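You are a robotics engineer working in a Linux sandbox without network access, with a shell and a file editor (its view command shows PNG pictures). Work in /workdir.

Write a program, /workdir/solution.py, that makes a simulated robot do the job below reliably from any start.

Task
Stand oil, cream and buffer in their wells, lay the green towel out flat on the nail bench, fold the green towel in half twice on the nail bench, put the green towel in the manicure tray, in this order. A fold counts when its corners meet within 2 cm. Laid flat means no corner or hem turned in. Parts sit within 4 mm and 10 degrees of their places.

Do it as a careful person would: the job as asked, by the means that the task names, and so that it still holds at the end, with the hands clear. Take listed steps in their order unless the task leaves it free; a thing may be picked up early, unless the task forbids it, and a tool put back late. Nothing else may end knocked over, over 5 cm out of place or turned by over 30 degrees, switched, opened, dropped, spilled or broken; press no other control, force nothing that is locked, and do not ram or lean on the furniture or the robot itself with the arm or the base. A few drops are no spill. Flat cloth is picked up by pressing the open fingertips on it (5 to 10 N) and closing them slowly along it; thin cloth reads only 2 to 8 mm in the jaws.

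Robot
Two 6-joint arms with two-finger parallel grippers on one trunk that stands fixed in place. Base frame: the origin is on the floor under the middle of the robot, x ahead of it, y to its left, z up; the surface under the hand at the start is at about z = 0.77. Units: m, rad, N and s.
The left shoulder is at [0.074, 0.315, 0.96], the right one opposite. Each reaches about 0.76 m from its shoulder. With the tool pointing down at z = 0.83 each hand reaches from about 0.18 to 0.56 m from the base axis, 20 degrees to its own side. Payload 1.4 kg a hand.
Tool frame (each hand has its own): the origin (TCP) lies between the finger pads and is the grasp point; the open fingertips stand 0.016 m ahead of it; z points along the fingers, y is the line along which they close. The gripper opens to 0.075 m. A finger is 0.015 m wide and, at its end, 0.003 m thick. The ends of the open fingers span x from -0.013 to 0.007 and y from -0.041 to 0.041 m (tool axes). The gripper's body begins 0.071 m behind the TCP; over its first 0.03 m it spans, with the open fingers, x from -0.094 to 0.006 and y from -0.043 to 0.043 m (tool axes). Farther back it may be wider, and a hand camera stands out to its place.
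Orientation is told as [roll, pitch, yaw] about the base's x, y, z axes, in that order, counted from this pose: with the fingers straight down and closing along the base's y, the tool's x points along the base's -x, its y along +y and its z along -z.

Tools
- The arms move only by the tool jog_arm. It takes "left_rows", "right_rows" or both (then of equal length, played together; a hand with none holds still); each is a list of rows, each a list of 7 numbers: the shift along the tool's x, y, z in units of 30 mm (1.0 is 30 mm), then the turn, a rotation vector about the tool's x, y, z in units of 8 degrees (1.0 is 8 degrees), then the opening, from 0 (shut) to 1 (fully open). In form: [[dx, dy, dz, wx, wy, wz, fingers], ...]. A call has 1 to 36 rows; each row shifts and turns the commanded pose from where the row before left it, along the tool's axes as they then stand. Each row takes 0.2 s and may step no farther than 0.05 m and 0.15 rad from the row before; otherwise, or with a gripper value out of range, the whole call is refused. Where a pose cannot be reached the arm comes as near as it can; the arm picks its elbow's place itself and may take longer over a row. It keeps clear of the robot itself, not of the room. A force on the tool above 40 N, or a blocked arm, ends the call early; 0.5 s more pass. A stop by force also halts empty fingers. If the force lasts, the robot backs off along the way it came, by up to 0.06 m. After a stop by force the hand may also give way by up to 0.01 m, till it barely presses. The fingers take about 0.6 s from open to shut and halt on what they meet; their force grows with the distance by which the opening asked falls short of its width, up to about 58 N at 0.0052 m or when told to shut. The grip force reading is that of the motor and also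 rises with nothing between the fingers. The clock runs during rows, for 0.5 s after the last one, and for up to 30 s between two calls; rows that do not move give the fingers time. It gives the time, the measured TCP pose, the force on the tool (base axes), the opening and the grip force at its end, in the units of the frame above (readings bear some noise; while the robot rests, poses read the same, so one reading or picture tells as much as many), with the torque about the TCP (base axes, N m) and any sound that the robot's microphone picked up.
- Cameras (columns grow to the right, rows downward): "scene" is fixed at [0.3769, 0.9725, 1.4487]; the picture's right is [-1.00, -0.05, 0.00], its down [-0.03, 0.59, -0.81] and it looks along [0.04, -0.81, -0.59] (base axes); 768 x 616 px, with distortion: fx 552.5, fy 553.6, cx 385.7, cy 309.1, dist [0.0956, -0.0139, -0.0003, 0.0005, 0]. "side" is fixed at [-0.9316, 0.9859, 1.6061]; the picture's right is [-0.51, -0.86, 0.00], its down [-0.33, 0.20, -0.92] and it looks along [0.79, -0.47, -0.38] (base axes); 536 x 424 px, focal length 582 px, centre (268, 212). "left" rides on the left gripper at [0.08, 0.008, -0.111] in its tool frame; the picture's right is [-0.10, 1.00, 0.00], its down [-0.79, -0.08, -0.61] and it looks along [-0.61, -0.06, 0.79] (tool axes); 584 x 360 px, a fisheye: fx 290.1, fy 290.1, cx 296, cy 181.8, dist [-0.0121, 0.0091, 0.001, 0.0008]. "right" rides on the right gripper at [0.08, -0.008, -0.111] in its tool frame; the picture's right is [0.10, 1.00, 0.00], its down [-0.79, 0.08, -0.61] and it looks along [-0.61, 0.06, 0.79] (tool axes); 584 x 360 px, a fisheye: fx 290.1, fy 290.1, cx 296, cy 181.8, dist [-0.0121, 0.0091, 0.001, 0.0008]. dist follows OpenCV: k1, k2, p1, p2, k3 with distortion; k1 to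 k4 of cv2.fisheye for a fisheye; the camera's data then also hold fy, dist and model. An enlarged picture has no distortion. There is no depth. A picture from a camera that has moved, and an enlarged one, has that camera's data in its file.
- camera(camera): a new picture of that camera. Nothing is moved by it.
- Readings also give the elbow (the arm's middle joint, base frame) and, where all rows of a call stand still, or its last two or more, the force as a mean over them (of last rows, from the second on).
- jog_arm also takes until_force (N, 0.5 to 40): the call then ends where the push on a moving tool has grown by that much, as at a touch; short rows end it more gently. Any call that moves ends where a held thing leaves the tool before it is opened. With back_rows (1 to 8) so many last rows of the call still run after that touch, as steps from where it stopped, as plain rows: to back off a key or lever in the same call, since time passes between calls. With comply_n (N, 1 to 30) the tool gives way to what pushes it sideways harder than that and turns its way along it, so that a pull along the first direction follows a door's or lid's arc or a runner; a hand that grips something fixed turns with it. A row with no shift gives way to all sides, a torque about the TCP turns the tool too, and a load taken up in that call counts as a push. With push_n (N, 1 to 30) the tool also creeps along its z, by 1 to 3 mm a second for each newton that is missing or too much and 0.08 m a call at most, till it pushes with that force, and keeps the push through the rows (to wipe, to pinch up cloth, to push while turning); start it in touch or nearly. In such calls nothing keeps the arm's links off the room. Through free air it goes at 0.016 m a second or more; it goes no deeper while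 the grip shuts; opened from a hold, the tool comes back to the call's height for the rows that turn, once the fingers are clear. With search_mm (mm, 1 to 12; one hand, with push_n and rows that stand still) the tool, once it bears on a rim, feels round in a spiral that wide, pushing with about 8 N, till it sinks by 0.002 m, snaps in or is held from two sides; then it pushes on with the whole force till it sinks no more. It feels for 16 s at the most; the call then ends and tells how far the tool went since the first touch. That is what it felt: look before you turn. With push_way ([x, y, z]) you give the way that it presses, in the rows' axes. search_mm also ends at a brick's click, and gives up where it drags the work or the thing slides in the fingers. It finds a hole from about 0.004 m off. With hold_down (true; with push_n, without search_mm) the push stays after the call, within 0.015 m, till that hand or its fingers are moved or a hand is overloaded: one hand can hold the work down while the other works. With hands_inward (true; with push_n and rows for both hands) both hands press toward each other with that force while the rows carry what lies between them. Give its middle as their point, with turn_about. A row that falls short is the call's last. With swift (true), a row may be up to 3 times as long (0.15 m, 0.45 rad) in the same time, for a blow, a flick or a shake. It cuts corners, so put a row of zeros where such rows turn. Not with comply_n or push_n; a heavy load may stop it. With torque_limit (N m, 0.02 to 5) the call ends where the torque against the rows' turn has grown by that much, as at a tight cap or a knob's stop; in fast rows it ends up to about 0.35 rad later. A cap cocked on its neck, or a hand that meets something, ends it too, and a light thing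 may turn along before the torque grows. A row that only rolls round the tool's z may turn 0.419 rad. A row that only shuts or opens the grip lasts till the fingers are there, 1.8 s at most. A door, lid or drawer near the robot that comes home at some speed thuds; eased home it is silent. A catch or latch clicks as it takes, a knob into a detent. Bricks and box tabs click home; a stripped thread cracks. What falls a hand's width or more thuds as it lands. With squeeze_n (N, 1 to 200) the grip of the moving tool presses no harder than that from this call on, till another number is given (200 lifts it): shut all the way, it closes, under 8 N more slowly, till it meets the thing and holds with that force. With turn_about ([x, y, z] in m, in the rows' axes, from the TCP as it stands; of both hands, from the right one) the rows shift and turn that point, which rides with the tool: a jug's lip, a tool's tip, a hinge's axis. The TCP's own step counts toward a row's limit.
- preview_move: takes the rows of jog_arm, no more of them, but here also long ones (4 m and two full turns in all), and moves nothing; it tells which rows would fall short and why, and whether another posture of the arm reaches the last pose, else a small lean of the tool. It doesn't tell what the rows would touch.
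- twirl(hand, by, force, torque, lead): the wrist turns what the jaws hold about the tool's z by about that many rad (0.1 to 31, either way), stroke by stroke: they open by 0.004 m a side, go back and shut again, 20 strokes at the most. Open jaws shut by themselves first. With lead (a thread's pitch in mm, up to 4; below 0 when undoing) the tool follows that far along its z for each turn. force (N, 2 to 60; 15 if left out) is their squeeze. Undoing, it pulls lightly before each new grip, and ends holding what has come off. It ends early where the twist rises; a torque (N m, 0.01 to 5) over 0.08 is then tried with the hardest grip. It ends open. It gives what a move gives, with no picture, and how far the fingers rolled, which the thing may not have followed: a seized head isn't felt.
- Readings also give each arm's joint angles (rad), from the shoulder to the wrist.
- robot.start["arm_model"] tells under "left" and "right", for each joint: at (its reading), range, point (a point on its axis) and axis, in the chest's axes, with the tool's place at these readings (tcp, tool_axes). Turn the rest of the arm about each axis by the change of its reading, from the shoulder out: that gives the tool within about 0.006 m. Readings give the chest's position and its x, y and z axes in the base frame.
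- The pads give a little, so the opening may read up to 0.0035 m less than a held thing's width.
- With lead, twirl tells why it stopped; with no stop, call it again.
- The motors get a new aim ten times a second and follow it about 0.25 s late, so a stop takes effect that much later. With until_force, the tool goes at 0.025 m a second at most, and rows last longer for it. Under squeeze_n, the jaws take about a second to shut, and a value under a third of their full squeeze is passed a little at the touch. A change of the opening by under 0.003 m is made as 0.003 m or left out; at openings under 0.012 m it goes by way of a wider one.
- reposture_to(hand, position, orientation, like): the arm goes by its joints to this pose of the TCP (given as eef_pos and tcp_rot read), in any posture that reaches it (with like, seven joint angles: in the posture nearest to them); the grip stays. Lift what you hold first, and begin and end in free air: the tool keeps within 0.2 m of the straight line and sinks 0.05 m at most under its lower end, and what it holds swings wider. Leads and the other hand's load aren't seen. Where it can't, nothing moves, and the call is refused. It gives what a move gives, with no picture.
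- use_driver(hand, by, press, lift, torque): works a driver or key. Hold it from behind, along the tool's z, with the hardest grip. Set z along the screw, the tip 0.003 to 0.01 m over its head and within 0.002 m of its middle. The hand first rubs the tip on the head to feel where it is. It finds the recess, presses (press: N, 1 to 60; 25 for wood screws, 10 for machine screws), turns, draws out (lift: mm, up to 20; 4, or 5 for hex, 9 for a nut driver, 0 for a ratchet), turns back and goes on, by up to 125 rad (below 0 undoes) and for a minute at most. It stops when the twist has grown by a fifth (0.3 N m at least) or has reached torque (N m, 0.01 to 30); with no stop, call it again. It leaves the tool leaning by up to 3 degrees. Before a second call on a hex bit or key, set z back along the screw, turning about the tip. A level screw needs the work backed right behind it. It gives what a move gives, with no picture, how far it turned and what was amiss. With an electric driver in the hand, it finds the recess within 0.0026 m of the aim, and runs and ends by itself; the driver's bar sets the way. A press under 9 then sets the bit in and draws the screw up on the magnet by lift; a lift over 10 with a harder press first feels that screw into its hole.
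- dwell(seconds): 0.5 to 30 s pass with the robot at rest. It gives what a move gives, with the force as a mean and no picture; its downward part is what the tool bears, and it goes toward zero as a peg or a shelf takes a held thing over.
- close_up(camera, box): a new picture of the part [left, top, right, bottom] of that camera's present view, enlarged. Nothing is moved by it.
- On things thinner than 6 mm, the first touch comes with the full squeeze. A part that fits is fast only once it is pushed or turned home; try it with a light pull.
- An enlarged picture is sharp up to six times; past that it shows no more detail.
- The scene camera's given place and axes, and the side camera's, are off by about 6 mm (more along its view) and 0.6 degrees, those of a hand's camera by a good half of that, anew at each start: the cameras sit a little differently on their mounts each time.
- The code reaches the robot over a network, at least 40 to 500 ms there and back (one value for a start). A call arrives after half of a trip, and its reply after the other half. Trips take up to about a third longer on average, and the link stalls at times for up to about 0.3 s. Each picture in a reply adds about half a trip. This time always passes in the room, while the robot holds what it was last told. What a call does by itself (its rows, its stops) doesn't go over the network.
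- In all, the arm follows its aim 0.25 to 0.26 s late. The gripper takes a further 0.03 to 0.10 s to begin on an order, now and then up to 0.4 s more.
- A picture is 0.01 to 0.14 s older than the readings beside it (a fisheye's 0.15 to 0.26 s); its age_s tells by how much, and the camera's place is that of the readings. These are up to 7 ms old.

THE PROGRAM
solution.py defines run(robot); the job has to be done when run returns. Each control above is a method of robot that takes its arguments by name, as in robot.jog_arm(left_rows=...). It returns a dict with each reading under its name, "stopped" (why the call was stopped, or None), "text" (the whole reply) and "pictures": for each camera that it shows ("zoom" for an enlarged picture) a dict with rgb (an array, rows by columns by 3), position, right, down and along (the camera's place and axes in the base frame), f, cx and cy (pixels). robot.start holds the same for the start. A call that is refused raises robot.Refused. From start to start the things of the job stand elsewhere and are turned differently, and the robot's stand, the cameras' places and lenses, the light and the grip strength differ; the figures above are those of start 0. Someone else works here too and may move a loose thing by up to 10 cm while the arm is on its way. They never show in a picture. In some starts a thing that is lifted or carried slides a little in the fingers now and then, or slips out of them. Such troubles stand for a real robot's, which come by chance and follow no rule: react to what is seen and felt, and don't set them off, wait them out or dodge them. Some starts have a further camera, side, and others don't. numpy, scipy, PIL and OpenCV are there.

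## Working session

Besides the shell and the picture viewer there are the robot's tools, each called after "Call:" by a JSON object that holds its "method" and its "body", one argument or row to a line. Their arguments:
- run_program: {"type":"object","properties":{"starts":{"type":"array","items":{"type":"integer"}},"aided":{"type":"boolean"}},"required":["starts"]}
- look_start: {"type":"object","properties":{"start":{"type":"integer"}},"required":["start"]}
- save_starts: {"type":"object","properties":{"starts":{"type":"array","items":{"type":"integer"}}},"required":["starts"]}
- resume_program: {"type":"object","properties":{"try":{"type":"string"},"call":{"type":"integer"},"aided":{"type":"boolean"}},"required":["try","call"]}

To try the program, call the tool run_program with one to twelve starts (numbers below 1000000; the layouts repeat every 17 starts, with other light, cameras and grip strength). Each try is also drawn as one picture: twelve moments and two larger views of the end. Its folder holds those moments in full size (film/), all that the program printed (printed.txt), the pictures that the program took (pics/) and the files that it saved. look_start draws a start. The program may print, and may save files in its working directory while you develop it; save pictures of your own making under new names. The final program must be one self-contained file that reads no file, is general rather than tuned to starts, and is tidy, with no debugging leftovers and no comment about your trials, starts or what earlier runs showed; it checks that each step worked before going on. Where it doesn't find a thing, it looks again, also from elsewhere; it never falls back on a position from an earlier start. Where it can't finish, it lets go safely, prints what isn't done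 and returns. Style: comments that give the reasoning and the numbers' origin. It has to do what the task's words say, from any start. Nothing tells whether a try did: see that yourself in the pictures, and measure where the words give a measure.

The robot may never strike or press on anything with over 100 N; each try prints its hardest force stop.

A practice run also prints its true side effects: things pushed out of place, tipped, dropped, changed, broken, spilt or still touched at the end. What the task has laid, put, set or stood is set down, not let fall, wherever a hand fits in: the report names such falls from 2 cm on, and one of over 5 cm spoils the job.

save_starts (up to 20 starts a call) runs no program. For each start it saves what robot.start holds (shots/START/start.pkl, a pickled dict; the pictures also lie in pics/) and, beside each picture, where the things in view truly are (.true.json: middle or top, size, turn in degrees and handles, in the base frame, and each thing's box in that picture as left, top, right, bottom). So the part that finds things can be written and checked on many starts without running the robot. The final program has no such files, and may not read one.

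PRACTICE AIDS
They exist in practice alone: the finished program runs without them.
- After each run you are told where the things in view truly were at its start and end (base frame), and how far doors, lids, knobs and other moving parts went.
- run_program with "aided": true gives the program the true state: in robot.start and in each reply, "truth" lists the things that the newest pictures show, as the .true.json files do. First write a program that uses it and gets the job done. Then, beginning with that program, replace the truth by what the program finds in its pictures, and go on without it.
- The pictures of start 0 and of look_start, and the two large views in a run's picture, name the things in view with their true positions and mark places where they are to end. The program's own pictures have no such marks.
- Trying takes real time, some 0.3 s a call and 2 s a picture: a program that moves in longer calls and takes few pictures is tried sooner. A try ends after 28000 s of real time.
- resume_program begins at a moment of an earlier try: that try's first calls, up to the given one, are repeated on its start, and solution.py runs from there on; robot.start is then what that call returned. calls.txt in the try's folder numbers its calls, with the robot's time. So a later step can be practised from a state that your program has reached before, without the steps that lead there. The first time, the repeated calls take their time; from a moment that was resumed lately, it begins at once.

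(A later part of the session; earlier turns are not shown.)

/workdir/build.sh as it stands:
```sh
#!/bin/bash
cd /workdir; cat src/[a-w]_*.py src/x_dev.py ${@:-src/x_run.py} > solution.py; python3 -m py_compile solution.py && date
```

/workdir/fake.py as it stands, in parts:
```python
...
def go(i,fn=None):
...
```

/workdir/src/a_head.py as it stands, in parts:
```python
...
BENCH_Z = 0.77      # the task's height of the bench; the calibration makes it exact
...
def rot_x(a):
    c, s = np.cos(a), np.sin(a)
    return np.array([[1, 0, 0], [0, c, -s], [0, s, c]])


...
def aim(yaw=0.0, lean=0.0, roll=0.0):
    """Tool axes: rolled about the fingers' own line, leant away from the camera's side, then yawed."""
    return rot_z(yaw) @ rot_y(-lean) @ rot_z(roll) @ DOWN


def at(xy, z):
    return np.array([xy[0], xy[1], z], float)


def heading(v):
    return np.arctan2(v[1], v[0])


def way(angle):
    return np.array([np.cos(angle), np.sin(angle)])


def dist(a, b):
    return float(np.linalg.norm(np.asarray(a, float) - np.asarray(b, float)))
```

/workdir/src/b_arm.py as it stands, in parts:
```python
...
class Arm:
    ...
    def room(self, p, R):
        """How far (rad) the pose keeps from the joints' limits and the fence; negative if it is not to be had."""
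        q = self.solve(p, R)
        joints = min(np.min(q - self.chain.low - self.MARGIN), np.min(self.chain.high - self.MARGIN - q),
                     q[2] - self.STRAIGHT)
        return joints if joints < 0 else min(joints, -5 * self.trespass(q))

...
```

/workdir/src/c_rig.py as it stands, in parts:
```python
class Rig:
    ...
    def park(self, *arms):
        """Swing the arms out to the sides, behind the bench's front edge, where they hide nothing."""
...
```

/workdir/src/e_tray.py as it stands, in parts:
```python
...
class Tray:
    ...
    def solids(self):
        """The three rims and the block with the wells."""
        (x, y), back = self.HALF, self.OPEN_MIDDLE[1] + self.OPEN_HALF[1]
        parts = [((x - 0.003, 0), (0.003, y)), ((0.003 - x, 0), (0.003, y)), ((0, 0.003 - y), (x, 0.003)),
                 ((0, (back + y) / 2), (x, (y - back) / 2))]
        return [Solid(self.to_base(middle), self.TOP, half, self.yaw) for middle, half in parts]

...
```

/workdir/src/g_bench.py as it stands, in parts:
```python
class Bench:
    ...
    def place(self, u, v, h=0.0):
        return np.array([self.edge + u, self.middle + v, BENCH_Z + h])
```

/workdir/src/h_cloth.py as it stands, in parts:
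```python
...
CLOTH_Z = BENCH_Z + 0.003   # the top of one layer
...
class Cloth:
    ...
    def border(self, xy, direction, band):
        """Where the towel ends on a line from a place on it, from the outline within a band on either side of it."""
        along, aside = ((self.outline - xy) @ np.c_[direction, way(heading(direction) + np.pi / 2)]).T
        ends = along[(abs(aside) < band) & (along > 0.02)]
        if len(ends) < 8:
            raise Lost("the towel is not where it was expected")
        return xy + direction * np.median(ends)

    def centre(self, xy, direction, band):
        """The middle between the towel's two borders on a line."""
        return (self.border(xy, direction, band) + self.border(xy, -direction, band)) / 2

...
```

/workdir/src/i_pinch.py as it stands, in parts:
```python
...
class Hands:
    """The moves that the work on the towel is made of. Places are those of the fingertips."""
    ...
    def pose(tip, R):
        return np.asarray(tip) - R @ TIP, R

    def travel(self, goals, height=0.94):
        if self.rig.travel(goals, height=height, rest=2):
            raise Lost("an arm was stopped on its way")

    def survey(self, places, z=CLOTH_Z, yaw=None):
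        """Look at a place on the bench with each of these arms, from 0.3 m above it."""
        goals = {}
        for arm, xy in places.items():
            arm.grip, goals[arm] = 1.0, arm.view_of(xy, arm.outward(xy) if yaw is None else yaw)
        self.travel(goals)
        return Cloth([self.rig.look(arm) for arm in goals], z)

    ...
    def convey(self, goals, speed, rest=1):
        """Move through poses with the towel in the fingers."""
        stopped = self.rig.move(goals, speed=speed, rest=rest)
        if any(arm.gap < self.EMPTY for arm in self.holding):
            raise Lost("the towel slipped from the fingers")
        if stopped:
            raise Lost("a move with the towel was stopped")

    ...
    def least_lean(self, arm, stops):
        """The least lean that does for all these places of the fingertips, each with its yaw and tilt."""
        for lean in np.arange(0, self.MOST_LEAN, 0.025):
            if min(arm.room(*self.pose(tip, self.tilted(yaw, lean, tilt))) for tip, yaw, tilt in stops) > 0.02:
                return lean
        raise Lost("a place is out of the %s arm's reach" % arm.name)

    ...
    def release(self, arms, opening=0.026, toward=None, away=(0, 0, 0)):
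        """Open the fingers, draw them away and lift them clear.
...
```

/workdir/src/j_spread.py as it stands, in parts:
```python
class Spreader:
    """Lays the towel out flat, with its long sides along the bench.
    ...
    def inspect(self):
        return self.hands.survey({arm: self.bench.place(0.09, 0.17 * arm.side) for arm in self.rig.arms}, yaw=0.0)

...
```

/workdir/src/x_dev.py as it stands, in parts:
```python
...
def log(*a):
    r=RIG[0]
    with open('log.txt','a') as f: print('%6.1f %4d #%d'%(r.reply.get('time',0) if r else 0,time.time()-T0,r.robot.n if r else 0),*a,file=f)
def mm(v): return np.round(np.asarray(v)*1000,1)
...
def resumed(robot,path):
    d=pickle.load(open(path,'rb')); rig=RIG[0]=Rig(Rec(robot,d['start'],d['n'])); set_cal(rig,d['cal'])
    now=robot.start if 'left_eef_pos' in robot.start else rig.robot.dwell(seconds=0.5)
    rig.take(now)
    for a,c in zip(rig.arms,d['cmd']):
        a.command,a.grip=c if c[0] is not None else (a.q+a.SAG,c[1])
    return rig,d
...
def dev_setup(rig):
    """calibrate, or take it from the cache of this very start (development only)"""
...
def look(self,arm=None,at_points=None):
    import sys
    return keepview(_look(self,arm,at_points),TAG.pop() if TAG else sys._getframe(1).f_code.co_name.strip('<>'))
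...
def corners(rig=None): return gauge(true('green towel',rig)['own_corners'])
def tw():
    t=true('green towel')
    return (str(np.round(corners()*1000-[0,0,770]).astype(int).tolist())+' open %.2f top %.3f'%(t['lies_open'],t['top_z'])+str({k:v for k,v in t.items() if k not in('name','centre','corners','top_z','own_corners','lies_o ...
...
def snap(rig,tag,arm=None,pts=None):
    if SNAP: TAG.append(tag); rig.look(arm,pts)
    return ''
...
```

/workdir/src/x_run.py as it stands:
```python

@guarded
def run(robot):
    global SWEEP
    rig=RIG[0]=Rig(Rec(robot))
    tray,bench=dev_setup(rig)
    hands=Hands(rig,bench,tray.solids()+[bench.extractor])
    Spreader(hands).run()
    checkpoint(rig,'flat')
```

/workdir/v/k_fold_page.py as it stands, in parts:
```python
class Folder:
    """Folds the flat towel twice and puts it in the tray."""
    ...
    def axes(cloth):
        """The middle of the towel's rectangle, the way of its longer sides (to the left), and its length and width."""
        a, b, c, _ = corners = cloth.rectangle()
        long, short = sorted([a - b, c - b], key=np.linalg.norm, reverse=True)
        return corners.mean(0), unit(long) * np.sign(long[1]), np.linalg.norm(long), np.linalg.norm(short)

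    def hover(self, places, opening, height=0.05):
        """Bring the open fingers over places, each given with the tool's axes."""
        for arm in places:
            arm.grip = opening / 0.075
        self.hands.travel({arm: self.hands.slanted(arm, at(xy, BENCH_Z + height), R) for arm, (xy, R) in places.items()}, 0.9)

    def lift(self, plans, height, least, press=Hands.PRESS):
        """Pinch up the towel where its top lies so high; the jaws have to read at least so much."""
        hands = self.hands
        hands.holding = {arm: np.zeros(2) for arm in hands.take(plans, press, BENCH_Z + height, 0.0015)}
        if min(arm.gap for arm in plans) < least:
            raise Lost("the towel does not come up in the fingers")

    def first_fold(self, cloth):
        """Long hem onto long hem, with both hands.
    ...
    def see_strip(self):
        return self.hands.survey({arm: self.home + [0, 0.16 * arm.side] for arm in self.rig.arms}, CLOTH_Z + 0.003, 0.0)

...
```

```bash
cd /workdir && cat t_reach2.py fake.py tools.py | head -220; cat src/e_tray.py | head -60
```

```text
import fake, numpy as np, solution as S, sys
def f(fk,h):
    B=h.bench; L,R=h.rig.arms
    def lean(arm,y,tilt,u,hs=(-0.01,0.04)):
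        for a in np.arange(0,1.2,0.02):
            Rm=S.rot_x(tilt)@S.aim(0,a)
            if min(arm.room(*h.pose(np.array([B.edge+u,y,0.77+z]),Rm)) for z in hs)>0.02: return round(np.degrees(a))
    for home in (-0.09,-0.105,-0.12,-0.135,-0.15):
        print('edge %.3f home %.3f'%(B.edge,home),'R',[lean(R,home+0.2,t,0.098) for t in (0,-0.05,-0.1)],'L',[lean(L,home-0.045,t,0.085) for t in (-0.2,-0.25,-0.3,-0.35)])
    fk.trace.append(('left',B.place(0,0,0.3),S.aim(),0.07))
for i in (10,12,0): fake.go(i,f)
"""A stand-in robot for dry runs: ideal kinematics, no physics. Pictures show a fixed green polygon."""
import sys, pickle, json, numpy as np, cv2, os
from scipy.spatial.transform import Rotation
import solution as S
GAP=[0.0045]
class Fake:
    class Refused(Exception): pass
    def __init__(s,i,poly=None):
        s.start=pickle.load(open(f'/workdir/shots/{i}/start.pkl','rb'))
        s.truth=json.load(open(f'/workdir/shots/{i}/pics/000_scene.true.json'))['things']; s.start['truth']=s.truth
        s.arms={n:S.Arm(n,s.start) for n in S.HANDS}; s.cmd={n:a.reading for n,a in s.arms.items()}
        s.pose=dict(s.cmd); s.gap={n:0.075 for n in S.HANDS}; s.t=0; s.poly=poly; s.rel={}; s.trace=[]
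        for n in S.HANDS:
            v=S.View(s.start['pictures'][n]); p,R=s.cmd[n]; s.rel[n]=(R.T@(v.p-p),R.T@v.R)
    def reply(s,**k):
        r=dict(stopped=None,time=s.t,truth=s.truth,**k)
        for n,(p,R) in s.pose.items():
            ch=s.arms[n].chain; q=ch.solve(p,R); a=np.zeros(7); a[ch.USED]=(q-ch.zero)*ch.sign
            r.update({n+'_eef_pos':list(p),n+'_tcp_rot':list(Rotation.from_matrix(R@S.DOWN.T).as_euler('xyz')),n+'_joint angles':list(a),n+'_opening':s.gap[n],n+'_contact_force':[0,0,0],n+'_moment':[0,0,0]})
        return r
    def jog_arm(s,**k):
        for n in S.HANDS:
            rows=k.get(n+'_rows')
            if not rows: continue
            assert len(rows)<=36
            ch=s.arms[n].chain; q=ch.solve(*s.pose[n])
            for r in rows:
                p,R=s.cmd[n]; assert np.linalg.norm(r[:3])*0.03<=0.05 and np.linalg.norm(r[3:6])*np.radians(8)<=0.15 and 0<=r[6]<=1,r
                s.cmd[n]=(p+R@np.array(r[:3])*0.03,R@S.rot_vec(np.radians(8)*np.array(r[3:6])))
                c=ch.solve(*s.cmd[n])-S.Arm.SAG; q=np.clip(q,c-S.Arm.PLAY,c+S.Arm.PLAY)
                p,R=ch.pose(q); p[2]+=max(0,0.773-(p+R@S.TIP)[2]); s.pose[n]=(p,R); s.gap[n]=max(GAP[0],r[6]*0.075); s.trace.append((n,p,R,s.gap[n]))
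        s.t+=0.2*max(len(k.get(n+'_rows') or []) for n in S.HANDS)+0.7
        return s.reply()
    def dwell(s,seconds): s.t+=seconds; return s.reply()
    def shot(s,n):
        pic=dict(s.start['pictures'][n])
        if n!='scene':
            p,R=s.pose[n]; pic['position']=p+R@s.rel[n][0]; pic['right'],pic['down'],pic['along']=(R@s.rel[n][1]).T
        v=S.View(pic); im=np.empty_like(v.rgb); im[:]=(200,150,90)
        P=np.concatenate([np.linspace(a,b,30) for a,b in zip(s.poly,np.roll(s.poly,-1,0))]); 
        cv2.fillPoly(im,[(np.clip(v.project(np.c_[P,np.full(len(P),0.773)]),-3e3,3e3)*16).astype(np.int32)],(80,130,80),cv2.LINE_AA,4); pic['rgb']=im; return pic
    def camera(s,camera): return dict(pictures={camera:s.shot(camera)},truth=s.truth)
    def close_up(s,camera,box): return dict(pictures={'zoom':s.shot(camera)},truth=s.truth)
def go(i,fn=None):
    os.makedirs('/tmp/fk',exist_ok=True); os.chdir('/tmp/fk'); os.system('rm -f /tmp/fk/*')
    f=Fake(i); b=[t for t in f.truth if t['name']=='nail bench'][0]['top']; tr=[t for t in f.truth if t['name']=='manicure tray'][0]
    e=b[0]-0.215; m=min((tr['centre'][1]-0.145+b[1]-0.26)/2,b[1]-0.02)
    f.poly=np.array([[e+0.02,m-0.2],[e+0.29,m-0.2],[e+0.29,m+0.2],[e+0.02,m+0.2]])
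    S.keepview=lambda v,t:v; S.SNAP=False
    rig=S.RIG[0]=S.Rig(S.Rec(f)); tray=S.Tray(tr['centre'][:2],np.radians(tr['yaw'])); B=S.Bench.__new__(S.Bench); B.edge,B.middle,B.mirror_end,B.tray_side=e,m,b[1]+0.26,tray.box(0)[:,1].min()
    B.extractor=S.Solid([e+0.33,b[1]-0.41],0.845,(0.11,0.153))
    for a in rig.arms: a.fence=np.array([tray.p[0]+0.158,B.mirror_end])
    hands=S.Hands(rig,B,tray.solids()+[B.extractor]); f.tray=tray
    fn(f,hands)
    cl=min((S.clearance(S.hand_points(p,R,g),hands.solids),n,tuple(np.round(p-B.place(0,0),2))) for n,p,R,g in f.trace[::2]); print(' clear',cl,'time',round(f.t))
def step(name,fn,*a):
    try: return fn(*a)
    except S.Trouble as t:
        import traceback; print('  ',name,repr(t),[(f.name,f.lineno) for f in traceback.extract_tb(t.__traceback__)][1:])
def spread(f,h):
    sp=S.Spreader(h); L,R=h.rig.arms; P=f.poly
    step('grab',sp.grab,h.overview()); d=step('drag',sp.drag); step('rel',h.release,[R])
    c=step('insp',sp.inspect); print('  flat',sp.is_flat(c)); step('near',h.pinch,c,sp.near_hem(c))
    step('out',sp.lay_outward,0.36,0.224,0.28); step('more',h.stretched,0.36,[(0.32,0.025)]); step('out2',sp.lay_outward,0.29,0.258,0.3); step('in',sp.lay_inward)
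    step('corner',sp.take_corner,c); step('long',sp.take_long_hem)
def rect(x0,x1,y0,y1): return np.array([[x0,y0],[x1,y0],[x1,y1],[x0,y1]])
def fold(f,h):
    GAP[0]=0.008
    sp=S.Spreader(h); fo=S.Folder(sp); c=step('insp',sp.inspect); marks=[len(f.trace)]
    step('f1',fo.first_fold,c); marks.append(len(f.trace)); x,y=fo.home
    f.poly=rect(x-0.07,x+0.07,y-0.207,y+0.207); c=fo.see_strip(); step('f2',fo.second_fold,c); marks.append(len(f.trace))
    if EXP: step('f2e',fo.second_fold,c,0.012)
    f.poly=rect(x-0.07,x+0.07,y-0.207,y+0.005); c=fo.see_packet()
    if EXP: step('unfold',S.unfold,fo,c)
    step('tray',fo.into_tray,c,f.tray); marks.append(len(f.trace))
    if EXP:
        x,y=f.tray.to_base(f.tray.OPEN_MIDDLE)[:2]; f.poly=rect(x-0.07,x+0.07,y-0.1,y+0.1); step('C',S.exp_C,fo,h.rig.left,h.survey({h.rig.left:np.array([x,y])}),0.07,0.034,0.776,f.tray)
    print('  lean',[[round(np.degrees(fn([np.arccos(-R[2,2]) for n,p,R,g in f.trace[a:b] if g<0.01] or [0]))) for fn in (min,max)] for a,b in zip(marks,marks[1:])],end='')
EXP=int(os.environ.get('EXP',0))
if __name__=='__main__':
    for i in map(int,sys.argv[2:]): print('start',i,end=''); go(i,globals()[sys.argv[1]])
import json, pickle, numpy as np, cv2, glob, os
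from PIL import Image
def loadpic(path):
    d=json.load(open(path[:-4]+'.json'))
    d={k:(np.array(v) if isinstance(v,list) else v) for k,v in d.items()}
    d['rgb']=np.array(Image.open(path).convert('RGB'))
    return d
def start(i): return pickle.load(open(f'/workdir/shots/{i}/start.pkl','rb'))
def truth(i):
    t=json.load(open(f'/workdir/shots/{i}/pics/000_scene.true.json'))['things']
    return tdict(t)
def tdict(t):
    o={}
    for th in t:
        o[th['name']+('_top' if 'top' in th else '')]=th
    return o
def proj(p,X):
    X=np.asarray(X,float); sh=X.shape[:-1]; X=X.reshape(-1,3)
    R=np.array([p['right'],p['down'],p['along']]); c=(X-p['position'])@R.T
    m=p.get('model'); 
    if m=='fisheye':
        r=np.hypot(c[:,0],c[:,1]); th=np.arctan2(r,c[:,2]); k=p['dist']
        td=th*(1+k[0]*th**2+k[1]*th**4+k[2]*th**6+k[3]*th**8); x=c[:,0]/r*td; y=c[:,1]/r*td
    else:
        x=c[:,0]/c[:,2]; y=c[:,1]/c[:,2]
        if m=='radial':
            k=p['dist']; r2=x*x+y*y; g=1+k[0]*r2+k[1]*r2**2+k[4]*r2**3
            x,y=x*g+2*k[2]*x*y+k[3]*(r2+2*x*x), y*g+k[2]*(r2+2*y*y)+2*k[3]*x*y
    return np.stack([p['f']*x+p['cx'],p.get('fy',p['f'])*y+p['cy']],-1).reshape(sh+(2,))
def rectify(p,x0,x1,y0,y1,z,res):
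    # picture as seen from the robot: up = +x, left = +y
    xs=np.arange(x1,x0,-res); ys=np.arange(y1,y0,-res)
    X,Y=np.meshgrid(xs,ys,indexing='ij')
    uv=proj(p,np.stack([X,Y,np.full_like(X,z)],-1)).astype(np.float32)
    return cv2.remap(p['rgb'],uv[...,0],uv[...,1],cv2.INTER_LINEAR)
def save(im,name): Image.fromarray(im).save('/workdir/v/'+name)
def grid(ims,cols,size=None):
    if size: ims=[cv2.resize(i,size,interpolation=cv2.INTER_AREA) for i in ims]
    h=max(i.shape[0] for i in ims); w=max(i.shape[1] for i in ims)
    rows=(len(ims)+cols-1)//cols
    W=np.zeros((rows*h,cols*w,3),np.uint8)
    for k,i in enumerate(ims): W[(k//cols)*h:(k//cols)*h+i.shape[0],(k%cols)*w:(k%cols)*w+i.shape[1]]=i
    return W

# ----------------------------------------------------------------------------------------------- tray

class Tray:
    """The manicure tray: its place, and the edges of its top face, measured in enlarged pictures.

    Its own x runs along the row of wells, its y from the open part to the wells; z = 0 is the top face.
    """

    TOP, FLOOR = BENCH_Z + 0.022, BENCH_Z + 0.006
    DEPTH = TOP - FLOOR
    HALF = np.array([0.136, 0.138])
    OPEN_MIDDLE, OPEN_HALF = np.array([0.0, -0.030]), np.array([0.130, 0.102])
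    WELLS = {"oil": (-0.085, 0.105), "cream": (0.0, 0.105), "buffer": (0.085, 0.105)}
    WELL_HALF = {"oil": 0.0157, "cream": 0.0237, "buffer": 0.0132}

    def __init__(self, xy, yaw):
        self.p, self.yaw = at(xy, self.TOP), yaw
        self.R = rot_z(yaw)

    def to_base(self, own):
        own = np.asarray(own, float)
        return self.p + (at(own, 0) if own.shape == (2,) else own) @ self.R.T

    def to_own(self, xy):
        return (np.asarray(xy)[..., :2] - self.p[:2]) @ self.R[:2, :2]

    def box(self, margin, height=0.0):
        return self.to_base([[sx * (self.HALF[0] + margin), sy * (self.HALF[1] + margin), z]
                             for sx in (-1, 1) for sy in (-1, 1) for z in (0, height)])

    def well(self, name):
        return at(self.to_base(self.WELLS[name]), self.FLOOR)

    def level(self, xy):
        """The height at which a thing would stand at these places: NaN on the rims, where nothing can."""
        own = self.to_own(xy)
        block = (abs(own[:, 0]) < self.HALF[0]) & (abs(own[:, 1] - 0.105) < 0.025)
        return np.select([np.all(abs(own - self.OPEN_MIDDLE) < self.OPEN_HALF - 0.008, 1), block,
                          np.any(abs(own) > self.HALF + 0.008, 1)], [self.FLOOR, self.TOP, BENCH_Z], np.nan)

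    def solids(self):
        """The three rims and the block with the wells."""
        (x, y), back = self.HALF, self.OPEN_MIDDLE[1] + self.OPEN_HALF[1]
        parts = [((x - 0.003, 0), (0.003, y)), ((0.003 - x, 0), (0.003, y)), ((0, 0.003 - y), (x, 0.003)),
                 ((0, (back + y) / 2), (x, (y - back) / 2))]
        return [Solid(self.to_base(middle), self.TOP, half, self.yaw) for middle, half in parts]

    @classmethod
    def edges(cls):
        """Points on the top face's edges, and at each the direction into the face."""
        points, inward = [], []

        def rectangle(middle, half, sign, step):
            for axis, end in itertools.product((0, 1), (-1, 1)):
                normal = np.eye(2)[axis] * end
                for s in np.arange(-half[1 - axis] + step, half[1 - axis] - step / 2, step):
                    points.append(np.asarray(middle) + normal * half[axis] + np.eye(2)[1 - axis] * s)
                    inward.append(sign * normal)
```

```bash
cd /workdir && cat > t_reach3.py <<'E'
import fake, numpy as np, solution as S, sys
def f(fk,h):
    B=h.bench; L,R=h.rig.arms
    def lean(arm,u,v,z,tilt=0):
        for a in np.arange(0,1.5,0.025):
            if arm.room(*h.pose(B.place(u,v,z),S.rot_x(tilt)@S.aim(0,a)))>0.02: return '%3d'%round(np.degrees(a))
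        return '  -'
    print('edge %.3f middle %.3f trayside %.3f yaw %.0f'%(B.edge,B.middle,B.tray_side-B.middle,np.degrees(fk.tray.yaw)))
    vs=(-0.12,-0.06,0,0.06,0.12,0.18)
    for arm in (L,R):
        print('  ',arm.name[0],' | '.join('u%.2f z%.1f:'%(u,z)+''.join(lean(arm,u,v,z) for v in vs) for u in (0.24,0.07) for z in (-0.01,0.21)))
    fk.trace.append(('left',B.place(0,0,0.3),S.aim(),0.07))
import io,contextlib
for i in range(17):
    b=io.StringIO()
    with contextlib.redirect_stdout(b): fake.go(i,f)
    print(i,'\n'.join(l for l in b.getvalue().split('\n') if l and 'clear' not in l))
E
python3 t_reach3.py
```

```text
0 edge 0.307 middle 0.045 trayside 0.251 yaw 4
   l u0.24 z-0.0: 34 24 16 10  6  3 | u0.24 z0.2: 52 42 33 27 23 20 | u0.07 z-0.0:  0  0  0  0  0  0 | u0.07 z0.2: 26 16  9  4  1  0
   r u0.24 z-0.0: 13 20 29 42 60  - | u0.24 z0.2: 30 37 47 57 72  - | u0.07 z-0.0:  0  0  0  6 24 53 | u0.07 z0.2:  6 11 20 33 52 72
1 edge 0.307 middle -0.105 trayside 0.331 yaw 91
   l u0.24 z-0.0:  - 60 42 29 20 13 | u0.24 z0.2:  - 72 57 46 37 30 | u0.07 z-0.0: 53 24  6  0  0  0 | u0.07 z0.2: 72 52 33 20 11  6
   r u0.24 z-0.0:  3  6 10 16 24 34 | u0.24 z0.2: 20 23 27 34 42 52 | u0.07 z-0.0:  0  0  0  0  0  0 | u0.07 z0.2:  0  1  4  9 16 26
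2 edge 0.307 middle 0.027 trayside 0.232 yaw -90
   l u0.24 z-0.0: 39 27 19 11  6  3 | u0.24 z0.2: 56 44 36 29 24 20 | u0.07 z-0.0:  3  0  0  0  0  0 | u0.07 z0.2: 29 19 10  6  3  0
   r u0.24 z-0.0: 11 17 26 37 54  - | u0.24 z0.2: 29 36 44 54 67 85 | u0.07 z-0.0:  0  0  0  1 19 43 | u0.07 z0.2:  6 10 17 29 46 66
3 edge 0.357 middle -0.121 trayside 0.231 yaw -91
   l u0.24 z-0.0:  -  - 57 43 33 24 | u0.24 z0.2:  -  - 70 57 49 42 | u0.07 z-0.0: 70 40 20  6  0  0 | u0.07 z0.2: 79 62 44 30 20 13
   r u0.24 z-0.0: 13 16 19 24 33 43 | u0.24 z0.2: 29 32 36 42 49 57 | u0.07 z-0.0:  0  0  0  0  0  6 | u0.07 z0.2:  4  6  9 13 19 30
4 edge 0.307 middle -0.123 trayside 0.224 yaw -87
   l u0.24 z-0.0:  - 67 46 33 23 14 | u0.24 z0.2:  - 76 62 50 40 32 | u0.07 z-0.0: 64 32 10  0  0  0 | u0.07 z0.2: 77 57 39 23 14  7
   r u0.24 z-0.0:  1  4  9 14 21 32 | u0.24 z0.2: 20 21 26 32 39 49 | u0.07 z-0.0:  0  0  0  0  0  0 | u0.07 z0.2:  0  1  3  7 13 21
5 edge 0.307 middle -0.023 trayside 0.231 yaw -90
   l u0.24 z-0.0: 52 37 26 17 10  6 | u0.24 z0.2: 66 53 43 34 29 23 | u0.07 z-0.0: 17  0  0  0  0  0 | u0.07 z0.2: 44 27 17 10  4  1
   r u0.24 z-0.0:  7 11 19 27 40 57 | u0.24 z0.2: 24 30 36 46 56 70 | u0.07 z-0.0:  0  0  0  0  4 21 | u0.07 z0.2:  3  6 11 19 32 49
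6 edge 0.307 middle -0.079 trayside 0.223 yaw -89
   l u0.24 z-0.0: 77 52 36 24 16 10 | u0.24 z0.2: 82 64 53 43 34 27 | u0.07 z-0.0: 39 16  0  0  0  0 | u0.07 z0.2: 63 43 26 16  9  4
   r u0.24 z-0.0:  3  7 11 19 29 42 | u0.24 z0.2: 21 24 30 37 46 57 | u0.07 z-0.0:  0  0  0  0  0  4 | u0.07 z0.2:  0  3  6 11 20 32
7 edge 0.307 middle -0.030 trayside 0.219 yaw -92
   l u0.24 z-0.0: 54 39 27 17 11  6 | u0.24 z0.2: 67 54 44 36 29 24 | u0.07 z-0.0: 19  1  0  0  0  0 | u0.07 z0.2: 47 29 17 10  6  3
   r u0.24 z-0.0:  6 11 17 26 39 54 | u0.24 z0.2: 24 29 36 44 54 67 | u0.07 z-0.0:  0  0  0  0  1 19 | u0.07 z0.2:  3  6 10 17 29 47
8 edge 0.307 middle -0.055 trayside 0.258 yaw 88
   l u0.24 z-0.0: 64 44 32 21 13  9 | u0.24 z0.2: 74 60 49 39 32 26 | u0.07 z-0.0: 29  9  0  0  0  0 | u0.07 z0.2: 56 36 21 13  7  3
   r u0.24 z-0.0:  4  9 14 23 33 47 | u0.24 z0.2: 23 27 33 40 50 62 | u0.07 z-0.0:  0  0  0  0  0 11 | u0.07 z0.2:  1  4  9 14 23 39
9 edge 0.357 middle -0.122 trayside 0.231 yaw -90
   l u0.24 z-0.0:  -  - 59 43 33 26 | u0.24 z0.2:  -  - 70 57 49 42 | u0.07 z-0.0: 70 42 21  7  0  0 | u0.07 z0.2: 79 62 44 30 20 13
   r u0.24 z-0.0: 13 16 19 24 33 43 | u0.24 z0.2: 29 32 36 40 47 57 | u0.07 z-0.0:  0  0  0  0  0  6 | u0.07 z0.2:  4  6  9 13 19 29
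10 edge 0.407 middle -0.079 trayside 0.222 yaw -89
   l u0.24 z-0.0:  -  - 60 47 39 32 | u0.24 z0.2:  -  - 70 60 53 46 | u0.07 z-0.0: 57 36 21 10  1  0 | u0.07 z0.2: 72 56 42 30 21 16
   r u0.24 z-0.0: 26 29 34 42 52 67 | u0.24 z0.2: 40 43 49 54 63 76 | u0.07 z-0.0:  0  0  0  4 13 26 | u0.07 z0.2: 10 13 17 24 34 46
11 edge 0.357 middle -0.032 trayside 0.222 yaw -90
   l u0.24 z-0.0: 70 50 37 29 21 17 | u0.24 z0.2: 77 63 53 44 39 33 | u0.07 z-0.0: 30 13  0  0  0  0 | u0.07 z0.2: 53 37 24 16 10  7
   r u0.24 z-0.0: 17 21 29 37 49 67 | u0.24 z0.2: 33 37 44 53 63 76 | u0.07 z-0.0:  0  0  0  0 13 29 | u0.07 z0.2:  7 10 16 23 36 52
12 edge 0.357 middle 0.027 trayside 0.232 yaw -90
   l u0.24 z-0.0: 50 37 29 21 17 14 | u0.24 z0.2: 63 53 44 39 33 30 | u0.07 z-0.0: 13  1  0  0  0  0 | u0.07 z0.2: 37 24 16 10  7  6
   r u0.24 z-0.0: 21 29 37 49 67  - | u0.24 z0.2: 37 44 52 63 76  - | u0.07 z-0.0:  0  0  0 13 29 52 | u0.07 z0.2: 10 16 23 36 52 69
13 edge 0.357 middle 0.027 trayside 0.232 yaw -90
   l u0.24 z-0.0: 50 37 29 21 17 14 | u0.24 z0.2: 63 53 44 39 33 30 | u0.07 z-0.0: 13  1  0  0  0  0 | u0.07 z0.2: 37 24 16 10  7  6
   r u0.24 z-0.0: 21 29 37 49 67  - | u0.24 z0.2: 37 44 53 63 76  - | u0.07 z-0.0:  0  0  0 13 29 52 | u0.07 z0.2: 10 16 23 36 52 69
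14 edge 0.307 middle -0.055 trayside 0.293 yaw 96
   l u0.24 z-0.0: 64 44 32 21 13  9 | u0.24 z0.2: 74 60 49 39 32 26 | u0.07 z-0.0: 29  9  0  0  0  0 | u0.07 z0.2: 56 36 21 13  7  3
   r u0.24 z-0.0:  4  9 14 23 33 47 | u0.24 z0.2: 23 26 33 40 50 62 | u0.07 z-0.0:  0  0  0  0  0 11 | u0.07 z0.2:  1  4  9 14 23 39
15 edge 0.257 middle -0.122 trayside 0.231 yaw -90
   l u0.24 z-0.0:  - 54 36 21 11  3 | u0.24 z0.2:  - 69 54 42 32 23 | u0.07 z-0.0: 60 21  0  0  0  0 | u0.07 z0.2: 77 54 32 19  9  3
   r u0.24 z-0.0:  0  0  0  3 10 21 | u0.24 z0.2: 11 14 17 23 30 40 | u0.07 z-0.0:  0  0  0  0  0  0 | u0.07 z0.2:  0  0  0  3  9 17
16 edge 0.357 middle -0.124 trayside 0.227 yaw -91
   l u0.24 z-0.0:  -  - 59 44 33 26 | u0.24 z0.2:  -  - 70 59 49 42 | u0.07 z-0.0: 72 42 21  7  0  0 | u0.07 z0.2: 80 63 46 30 20 13
   r u0.24 z-0.0: 13 16 19 24 32 42 | u0.24 z0.2: 29 32 36 40 47 57 | u0.07 z-0.0:  0  0  0  0  0  6 | u0.07 z0.2:  4  6  9 13 19 29
```

```bash
cd /workdir && for r in 020 021 022 023 024 026 027; do echo "== $r"; cat runs/${r}_*/log.txt | grep -E "centre|pairs|hangs| down| took| press" | head -12 | cut -c1-230; done; echo; cat runs/018_*/log.txt | grep -E " press | shut " | awk '{ $1="";$2="";$3=""; print}' | grep -A1 -E "lean (2[5-9]|[34][0-9])" | cut -c1-150 | head -40
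```

```text
== 020
 306.2   32 #135  centre left [-3.7 -0. ] 273.1 true 2.2 272.4
 306.2   38 #136  centre right [-7.7 -0.1] 261.8 true 7.0 264.1
 314.3   59 #141  press left [ 0.3  0.2 -0.7] [ 0.5 -0.7  9.1] lean 0 yaw -89 open 48
 314.3   59 #141  press right [ 2.1 -0.8 -2.4] [0.2 1.  5.9] lean 1 yaw -270 open 48
 324.9  127 #145  took [('left', np.float64(4.5)), ('right', np.float64(5.6))] [[380, 240, 3], [383, -171, 3], [614, -167, 3], [615, 246, 3]] open 0.89 top 0.808
 328.5  165 #148  hangs [np.float64(4.5), np.float64(5.6)] [array([312.4, 197. , 908.6]), array([ 316.2, -142.6,  909.2])] [[296, 230, 19], [305, -180, 23], [311, -176, 24], [303, 230, 20]] open 0.11 top 0.929  
 332.9  194 #150  down [array([486.6, 198.8, 786.5]), array([ 492.5, -137.9,  788.6])] [[378, 230, 12], [392, -181, 12], [398, -180, 6], [381, 232, 6]] open 0.47 top 0.809 
 341.7  235 #155 pairs 03:[-3, -1, 6] 12:[-6, 0, 6] max 412
 348.9  255 #158  centre left [-0.   2.3] 421.4 true -0.6
 354.3  270 #161  press left [0.1 0.3 4.2] [ 0.2 -0.5  7.9] lean 11 yaw 1 open 60
 360.9  323 #164  took [('left', np.float64(7.8))] [[378, 202, 12], [400, -162, 12], [405, -162, 6], [382, 207, 9]] open 0.43 top 0.821
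 364.4  352 #166  hangs 7.8 [438.  160.9 967. ] [[357, 158, 25], [402, 123, 5], [405, 130, 3], [376, 162, 3]] open 0.09 top 0.992 
== 021
 306.2   21 #135  centre left [-3.7 -0. ] 273.1 true 2.2 272.4
 306.2   26 #136  centre right [-7.4 -0.1] 262.4 true 6.6 264.1
 315.4   43 #142  press left [ 1.3  1.1 -0.3] [-0.8  0.   7.5] lean 1 yaw -89 open 48
 315.4   43 #142  press right [ 0.4 -0.6 -3.3] [3.4 1.6 8.9] lean 0 yaw -270 open 48
 325.8   84 #146  took [('left', np.float64(5.3)), ('right', np.float64(5.0))] [[379, 241, 3], [382, -171, 3], [614, -167, 3], [615, 246, 3]] open 0.89 top 0.808
 328.8  108 #149  hangs [np.float64(5.0), np.float64(5.0)] [array([563.1, 201.2, 904.1]), array([ 566.1, -137.3,  901.7])] [[559, 235, 12], [567, -171, 12], [573, -169, 14], [565, 236, 14]] open 0.12 top 0.920  
 332.6  128 #151  down [array([399.7, 198.5, 785.6]), array([ 401.6, -141.2,  784.8])] [[513, 236, 3], [519, -178, 3], [527, -175, 7], [521, 238, 7]] open 0.50 top 0.803 
 341.2  155 #156 pairs 03:[-8, -2, -4] 12:[-8, -3, -4] max 416
 348.6  171 #159  centre left [-0.   1.6] 431.6 true 0.0
 354.9  185 #163  press left [ 1.9 -0.7  4.6] [ 2.  -1.7  6.7] lean 12 yaw 1 open 60
 359.9  224 #166  took [('left', np.float64(7.6))] [[505, 213, 3], [522, -150, 3], [529, -145, 4], [509, 209, 7]] open 0.43 top 0.825
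 363.5  249 #168  hangs 7.6 [441.  160.3 961.5] [[499, 162, 4], [509, 155, 4], [529, 160, 27], [491, 184, 10]] open 0.09 top 0.982 
== 022
 306.1   31 #135  centre left [-3.7 -0. ] 273.1 true 2.1 272.4
 306.1   38 #136  centre right [-7.4 -0.1] 262.4 true 6.6 264.1
 314.3   58 #141  press left [-1.4  1.3 -0.8] [ 2.1 -0.7  9.7] lean 0 yaw -89 open 48
 314.3   58 #141  press right [ 2.1 -0.1 -2.9] [2.7 0.7 7.2] lean 1 yaw -270 open 48
 324.0  119 #143  took [('left', np.float64(4.5)), ('right', np.float64(4.8))] [[380, 241, 3], [382, -170, 3], [615, -167, 3], [614, 246, 3]] open 0.89 top 0.806
 327.0  139 #144  hangs [np.float64(4.5), np.float64(4.5)] [array([565.2, 200.6, 905.4]), array([ 565.9, -137.1,  901.1])] [[558, 234, 14], [567, -171, 11], [572, -170, 13], [564, 234, 16]] open 0.12 top 0.921  
 330.1  161 #145  down [array([401.8, 197.8, 785. ]), array([ 400.3, -142. ,  784.9])] [[514, 234, 3], [518, -179, 3], [525, -177, 7], [523, 234, 7]] open 0.49 top 0.803 
 338.6  187 #150 pairs 03:[-9, 0, -4] 12:[-7, -2, -4] max 413
 345.8  203 #153  centre left [-0.   2.1] 434.9 true -0.4
 350.9  214 #156  press left [ 1.8 -0.6  4.9] [-0.5  1.   8. ] lean 20 yaw 0 open 52
 362.6  279 #159  took [('left', np.float64(8.1))] [[508, 217, 3], [512, -169, 3], [519, -168, 7], [517, 218, 7]] open 0.47 top 0.822
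 367.7  313 #161  hangs 8.1 [439.4 255.6 999.3] [[472, 272, 29], [474, 257, 24], [497, 248, 40], [473, 284, 35]] open 0.09 top 1.017 
== 023
 513.9  675 #262  centre left [-3.7 -0. ] true 2.0 272.4
 513.9  682 #263  centre right [-5.9 -0. ] true 6.8 264.1
 521.7  705 #268  press left [-0.7  0.6 -0.7] [-1.8 -0.2  8.5] lean 0 yaw -90 open 48
 521.7  705 #268  press right [ 0.4 -0.1 -3.2] [1.7 1.5 7.4] lean 0 yaw -270 open 48
 531.4  769 #270  took [('left', np.float64(5.0)), ('right', np.float64(5.3))] [[379, 241, 3], [382, -171, 3], [614, -167, 3], [614, 246, 3]] open 0.89 top 0.806
 535.0  795 #271  hangs [np.float64(4.8), np.float64(5.0)] [array([552.8,  77.3, 911.5]), array([ 550.3, -259.5,  901.4])] [21, 19] [[550, 113, 21], [543, -290, 12], [550, -287, 14], [556, 114, 24]] open 0.14 top 0.928
 538.1  820 #272  down [array([393.4,  85. , 780.8]), array([ 394.4, -258.6,  784.7])] [[509, 119, 3], [512, -291, 3], [518, -289, 7], [519, 123, 5]] open 0.50 top 0.803
 547.1  857 #277 pairs 03:[-10, -4, -2] 12:[-6, -2, -4] max 414
 562.5  897 #284  press right [1.6 2.1 3.8] [3.8 4.7 7.3] lean 22 yaw -0 open 48
 567.8  934 #287  took [('right', np.float64(4.5))] [[484, 140, 3], [507, -271, 3], [513, -266, 5], [494, 135, 23]] open 0.48 top 0.829
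 572.7  986 #290  down 4.2 [-1.2 -0.9 18.3] [[460, -164, 25], [507, -274, 3], [513, -269, 5], [492, -202, 54]] open 0.25 top 0.827  
 581.2 1032 #295 pairs 03:[-51, 126, 5] 12:[-6, -5, -2] 01:[-45, 112, 23] 32:[0, -19, 16] max 136
== 024
 306.1   32 #135  centre left [-3.7 -0. ] true 2.2 272.4
 306.1   39 #136  centre right [-7.4 -0.1] true 6.6 264.1
 314.2   60 #141  press left [-1.1  0.9 -0.6] [-1.2  1.2  8. ] lean 0 yaw -90 open 48
 314.2   60 #141  press right [-0.1  0.3 -3.1] [3.2 2.2 7.6] lean 0 yaw -270 open 48
 323.9  124 #143  took [('left', np.float64(4.8)), ('right', np.float64(5.0))] [[384, 241, 3], [382, -170, 3], [614, -168, 3], [617, 246, 3]] open 0.90 top 0.807
 327.6  150 #144  hangs [np.float64(4.8), np.float64(5.0)] [array([552.1,  52. , 913. ]), array([ 551.2, -285.8,  900.5])] [20, 19] [[546, 86, 22], [543, -315, 10], [549, -315, 15], [552, 88, 25]] open 0.14 top 0.929
 330.8  174 #145  down [array([391.9,  61.8, 781.3]), array([ 393.2, -281.7,  784.5])] [[510, 96, 3], [510, -317, 3], [517, -314, 7], [517, 97, 7]] open 0.50 top 0.803
 340.1  207 #150 pairs 03:[-7, -1, -4] 12:[-7, -3, -4] max 414
 357.2  250 #158  press right [-0.1 -0.3  1.3] [-0.2  0.7  9.4] lean 28 yaw -1 open 48
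 362.0  284 #161  took [('right', np.float64(6.2))] [[499, 104, 26], [509, -303, 3], [517, -300, 7], [505, 101, 25]] open 0.48 top 0.820
 370.8  355 #166  down 4.8 [ 2.7  0.7 17.9] [[477, -241, 53], [511, -308, 3], [519, -305, 7], [514, -229, 46]] open 0.27 top 0.826 
 378.4  397 #171 pairs 03:[-7, 23, 18] 12:[-7, -3, -3] 01:[0, 55, 34] 32:[0, 29, 13] max 65
== 026
 306.0   32 #135  centre left [-3.7 -0. ] true 2.2 272.4
 306.0   39 #136  centre right [-8.  -0.1] true 7.3 264.1
 313.9   57 #141  press left [-0.9 -0.1 -0.7] [ 1.  -0.7  8.7] lean 0 yaw -89 open 48
 313.9   57 #141  press right [ 0.5  0.2 -3.6] [3.5 0.9 8.3] lean 0 yaw -270 open 48
 323.6  114 #143  took [('left', np.float64(4.5)), ('right', np.float64(5.0))] [[378, 240, 3], [383, -171, 3], [615, -167, 3], [612, 246, 3]] open 0.89 top 0.807
 327.4  136 #144  hangs [np.float64(4.5), np.float64(4.8)] [array([550.7,  52.9, 913.6]), array([ 550.5, -285.8,  900.5])] [20, 19] [[541, 87, 23], [546, -317, 10], [552, -315, 13], [547, 88, 26]] open 0.11 top 0.930
 330.5  158 #145  down [array([393.9,  61.7, 781.1]), array([ 394.7, -281.5,  784. ])] [[506, 95, 3], [511, -317, 3], [518, -314, 7], [518, 98, 3]] open 0.50 top 0.803
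 339.7  189 #150 pairs 03:[-11, -3, 0] 12:[-7, -2, -4] max 415
 355.6  230 #157  press right [2.5 0.8 2.4] [ 0.3 -0.4  6.2] lean 29 yaw -0 open 48
 360.1  263 #159  took [('right', np.float64(6.7))] [[507, 97, 31], [508, -306, 3], [515, -303, 7], [515, 102, 36]] open 0.47 top 0.819
 367.1  316 #161  down 4.2 [-1.  -0.  14.9] [[508, -276, 30], [511, -311, 3], [518, -307, 6], [520, -270, 44]] open 0.27 top 0.830
 385.8  372 #170  pressed [-0.5 -0.2  7.7] [-0.4 -0.7  5.4] [[516, -278, 20], [509, -311, 3], [516, -309, 8], [520, -309, 22]] open 0.27 top 0.810
== 027
 306.1   24 #135  centre left [-4.4 -0. ] true 2.8 272.4
 306.1   30 #136  centre right [-7.4 -0.1] true 6.6 264.1
 313.1   46 #140  press left [ 1.4 -0.6 -0.6] [ 0.7 -0.2  8.2] lean 1 yaw -90 open 48
 313.1   46 #140  press right [-1.   0.9 -3.1] [3.6 0.4 7.7] lean 0 yaw -269 open 48
 322.8   81 #142  took [('left', np.float64(4.8)), ('right', np.float64(5.0))] [[379, 241, 3], [386, -171, 3], [615, -166, 3], [613, 247, 3]] open 0.89 top 0.807
 326.6   96 #143  hangs [np.float64(4.5), np.float64(4.8)] [array([551.4,  51.7, 909.6]), array([ 550.1, -285.2,  902.4])] [20, 19] [[542, 84, 18], [541, -317, 13], [548, -315, 16], [548, 85, 21]] open 0.14 top 0.926
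 329.7  108 #144  down [array([395.1,  59.6, 782. ]), array([ 395.2, -282.9,  783.6])] [[512, 93, 3], [511, -319, 3], [518, -315, 6], [520, 96, 6]] open 0.50 top 0.802
 339.8  126 #149 pairs 03:[-8, -3, -3] 12:[-8, -4, -3] max 415
 356.9  153 #157  press right [1.7 2.2 1.1] [3.6 5.4 7.6] lean 26 yaw -0 open 70
 361.7  179 #160  took [('right', np.float64(7.8))] [[523, 65, 36], [511, -296, 3], [519, -292, 6], [531, 72, 40]] open 0.46 top 0.834
 370.4  246 #166  down 6.7 [-0.2  0.6 16.8] [[511, -235, 21], [511, -299, 3], [518, -294, 6], [520, -243, 35]] open 0.27 top 0.835 
 389.5  309 #176  press right [ 1.4  1.3 13.3] [-0.4  0.4  3.4] lean 1 yaw -0 open 45

   press left [ 6.7 -7.9 4.8] [-0.9 0.1 5.1] lean 39 yaw -19 open 48
   shut left [ 8.5 -24.6 4.9] 2.5
--
   press left [ 7.3 -7.2 6.2] [-0.6 2.2 7. ] lean 36 yaw -3 open 48
   shut left [ 14.6 -26.9 9.3] 5.0
--
   press left [13.1 -6.2 11.5] [-0.6 0.4 6.4] lean 44 yaw -33 open 48
   shut left [ 8.2 -19.9 11.3] 4.0
   press left [ 3.9 -0.2 6.9] [-1.2 -1.1 8.1] lean 35 yaw 36 open 48
   shut left [ 25. -13.4 9. ] 4.6
   press right [ 4.8 2.2 12.4] [-7.4 -2.3 8.2] lean 32 yaw -0 open 50
   shut right [11.7 3.6 10.9] 6.6
--
   press right [6.3 5.6 4.6] [-0.8 -0.9 4.6] lean 42 yaw 45 open 48
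   shut right [22.9 -2.5 4.6] 2.5
   press left [ 6.5 -2.8 6.7] [-1.3 0.7 4. ] lean 30 yaw -3 open 48
   shut left [ 10.3 -21.3 5.4] 4.2
--
   press left [ 9.7 -8.6 10.7] [-0.2 0.6 7.3] lean 40 yaw -18 open 48
   shut left [ 12.6 -25.8 11.4] 4.6
--
   press left [ 5. -4.6 6.4] [-1.1 0.1 7.7] lean 26 yaw -4 open 48
   shut left [ 15.4 -20.8 9.5] 4.8
--
   press left [ 8.3 -7.6 7.7] [ 0.4 -0.6 6.4] lean 40 yaw -18 open 48
   shut left [ 11.9 -24.6 10. ] 2.9
   press left [ 7.4 -4.7 6.9] [ 0.3 -0.5 7.6] lean 36 yaw 10 open 48
   shut left [ 16.9 -19.9 6.6] 5.1
   press right [4.9 0.7 9.5] [0.2 0.4 6.2] lean 25 yaw -0 open 50
   shut right [12.2 3.3 9.5] 7.4
--
   press left [ 5.6 -7. 8.5] [-2.3 3.2 4.3] lean 45 yaw -48 open 48
   shut left [ 3.4 -14.2 8.7] 4.2
--
   press left [ 12.2 -10.9 12.1] [-1.4 1.2 7.7] lean 39 yaw -3 open 48
   shut left [ 17.2 -29.9 10.5] 5.0
```

```bash
cd /workdir
cat > src/x_f2.py <<'E'

def pairs():
    C=corners(); return 'pairs '+' '.join('%d%d:%s'%(a,b,np.round(1000*(C[a]-C[b])).astype(int).tolist()) for a,b in ((0,3),(1,2),(0,1),(3,2)) if dist(C[a],C[b])<0.15)+' max %.0f'%(1000*spread_of())
def spread_of():
    C=corners(); return max(dist(a,b) for a in C for b in C)
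def resume_towel(robot,path):
    rig,d=resumed(robot,path); tray,bench=dev_setup(rig)
    hands=Hands(rig,bench,tray.solids()+[bench.extractor]); return rig,tray,bench,hands,Spreader(hands)
def around(p,h0=-0.25,h1=0.03): return [p+[a,b,h] for a in (-0.13,0.13) for b in (-0.15,0.15) for h in (h0,h1)]
def packet(fo,cloth):
    middle,along,L,W=fo.axes(cloth)
    log('packet',mm(middle),mm([L,W]),'turn %.0f'%np.degrees(heading(along)-np.pi/2),tw()); log(pairs())
    return middle,along,L,W
def corner_views(fo,which=(1,)):
    hands,rig,arm=fo.hands,fo.rig,fo.rig.right; C=corners(); c=C[np.argmin(C[:,2]),:2]+[-0.03,0.02]
    for k in which:
        yaw,lean,back=((0,0.0,0.0),(np.pi/2,0.25,0.16))[k]
        for more in np.arange(0,0.8,0.05):
            R=aim(yaw,lean+more); p=at(c-way(yaw)*back,BENCH_Z+0.22)-R@[0.08,0,-0.111]
            if arm.room(p,R)>0.02: break
        arm.grip=1.0; hands.travel({arm:(p,R)},0)
        TAG.append('corner'); rig.look(arm,[at(c+[a,b],BENCH_Z+0.01) for a in (-0.11,0.07) for b in (-0.06,0.11)])
    log('corners',rel())
def rel():
    L=corners()[LAY[0]]; return np.round(1000*(L-L[0])).astype(int)[1:].tolist(),'base',mm(L[0]),'max %.0f'%(1000*spread_of())
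LAY=[np.array([3,0,1,2])]
def tent2(fo,cloth,inset=0.025,opening=0.052,press=0.016,bias=0.0,low=0.022,sag=0.35):
    hands,rig,arm=fo.hands,fo.rig,fo.rig.right
    middle,along,L,W=fo.axes(cloth); ahead=way(heading(along)-np.pi/2); yaw=heading(ahead)
    xy=middle+ahead*(W/2-inset)
    lean=hands.least_lean(arm,[(at(xy,BENCH_Z+h),yaw,0) for h in (-0.01,0.04)]); R=aim(yaw,lean)
    rig.park(rig.left)
    near=hands.survey({arm:middle},CLOTH_Z+0.003,0.0)
    c=near.centre(xy,along,0.015); seen=near.border(c-0.03*ahead,ahead,0.02)-inset*ahead
    C=corners()[:,:2]; log(' centre',mm(seen-xy),'true',mm(np.dot(C.mean(0)-seen,along)),mm((C-seen)@ahead),'lean',round(np.degrees(lean)))
    xy=seen+bias*along
    fo.hover({arm:(xy,R)},opening)
    fo.lift({arm:(xy,R,(0,0))},0.006,0.006,press)
    end=np.array([fo.bench.edge+0.165,fo.home[1]+0.16]); pull=way(np.pi/2-sag); depth=0.205
    def pose(back,h,share):
        tip=at(end-back*pull,BENCH_Z+h); y=-sag*share
        more=hands.least_lean(arm,[(tip,y,0)]) ; return hands.pose(tip,aim(y,max(more,lean+sag*share)))
    up=hands.pose(at(xy-[0.03,0],BENCH_Z+0.2),aim(yaw-0.5*sag,max(lean+0.8*sag,hands.least_lean(arm,[(at(xy-[0.03,0],BENCH_Z+0.2),yaw-0.5*sag,0)]))))
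    hands.convey({arm:[up,pose(depth+0.05,depth+0.035,1)]},0.12,rest=4)
    log(' hangs',mm(arm.gap),mm(arm.tip()),round(np.degrees(arm.lean())),rel(),snap(rig,'hang',None,around(arm.tip())))
    hands.convey({arm:[pose(depth+0.04,depth+0.015,1),pose(depth-0.03,depth-0.025,0.9),pose(0.11,0.115,0.5)]},0.1)
    log(' mid',mm(arm.gap),mm(arm.tip()),rel(),snap(rig,'mid',None,around(arm.tip()-[0,0.05,0],-0.12)))
    hands.convey({arm:[pose(0.03,0.04,0.1),pose(0,low,0)]},0.1)
    log(' down',mm(arm.gap),mm(arm.tip()),round(np.degrees(arm.lean())),rel(),snap(rig,'down',None,around(arm.tip()-[0,0.08,0],-0.03)))
    hands.release([arm],0.045)
    log(' free',rel(),tw(),snap(rig,'free',None,around(at(end,BENCH_Z)-[0,0.08,0],0,0.05)))
@guarded
def run(robot):
    global SNAP
    rig,tray,bench,hands,sp=resume_towel(robot,'/workdir/runs/018_start12/ck_laid3.pkl')
    fo=Folder(sp); arm=rig.right; fo.STAGGER={'left':0.005,'right':0.007}
    fo.first_fold(sp.inspect()); cloth=fo.see_strip(); packet(fo,cloth)
    SNAP=True
    tent2(fo,cloth)
    packet(fo,hands.survey({arm:corners()[:,:2].mean(0)+[-0.05,0.09]},CLOTH_Z+0.008,0.0))
    corner_views(fo,(1,))
E
./build.sh src/x_f2.py && cat /tmp/t1.py
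```

```text
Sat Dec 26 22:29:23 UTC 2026
import sys; sys.path.insert(0,'/workdir')
import fake, solution as S, numpy as np
def f(fk,h):
    fake.fold(fk,h)
    fo=S.Folder(S.Spreader(h)); arm=h.rig.right; x,y=fo.home
    S.corners=lambda rig=None: np.array([[x+.07,y-.2,.773],[x+.07,y-.2,.777],[x+.07,y-.2,.781],[x+.07,y-.18,.79]]); S.LAY[0]=np.arange(4)
    S.corner_views(fo,(0,1)); S.dress(fo,0.005); print(open('log.txt').read()[-400:])
fake.go(12,f)
```

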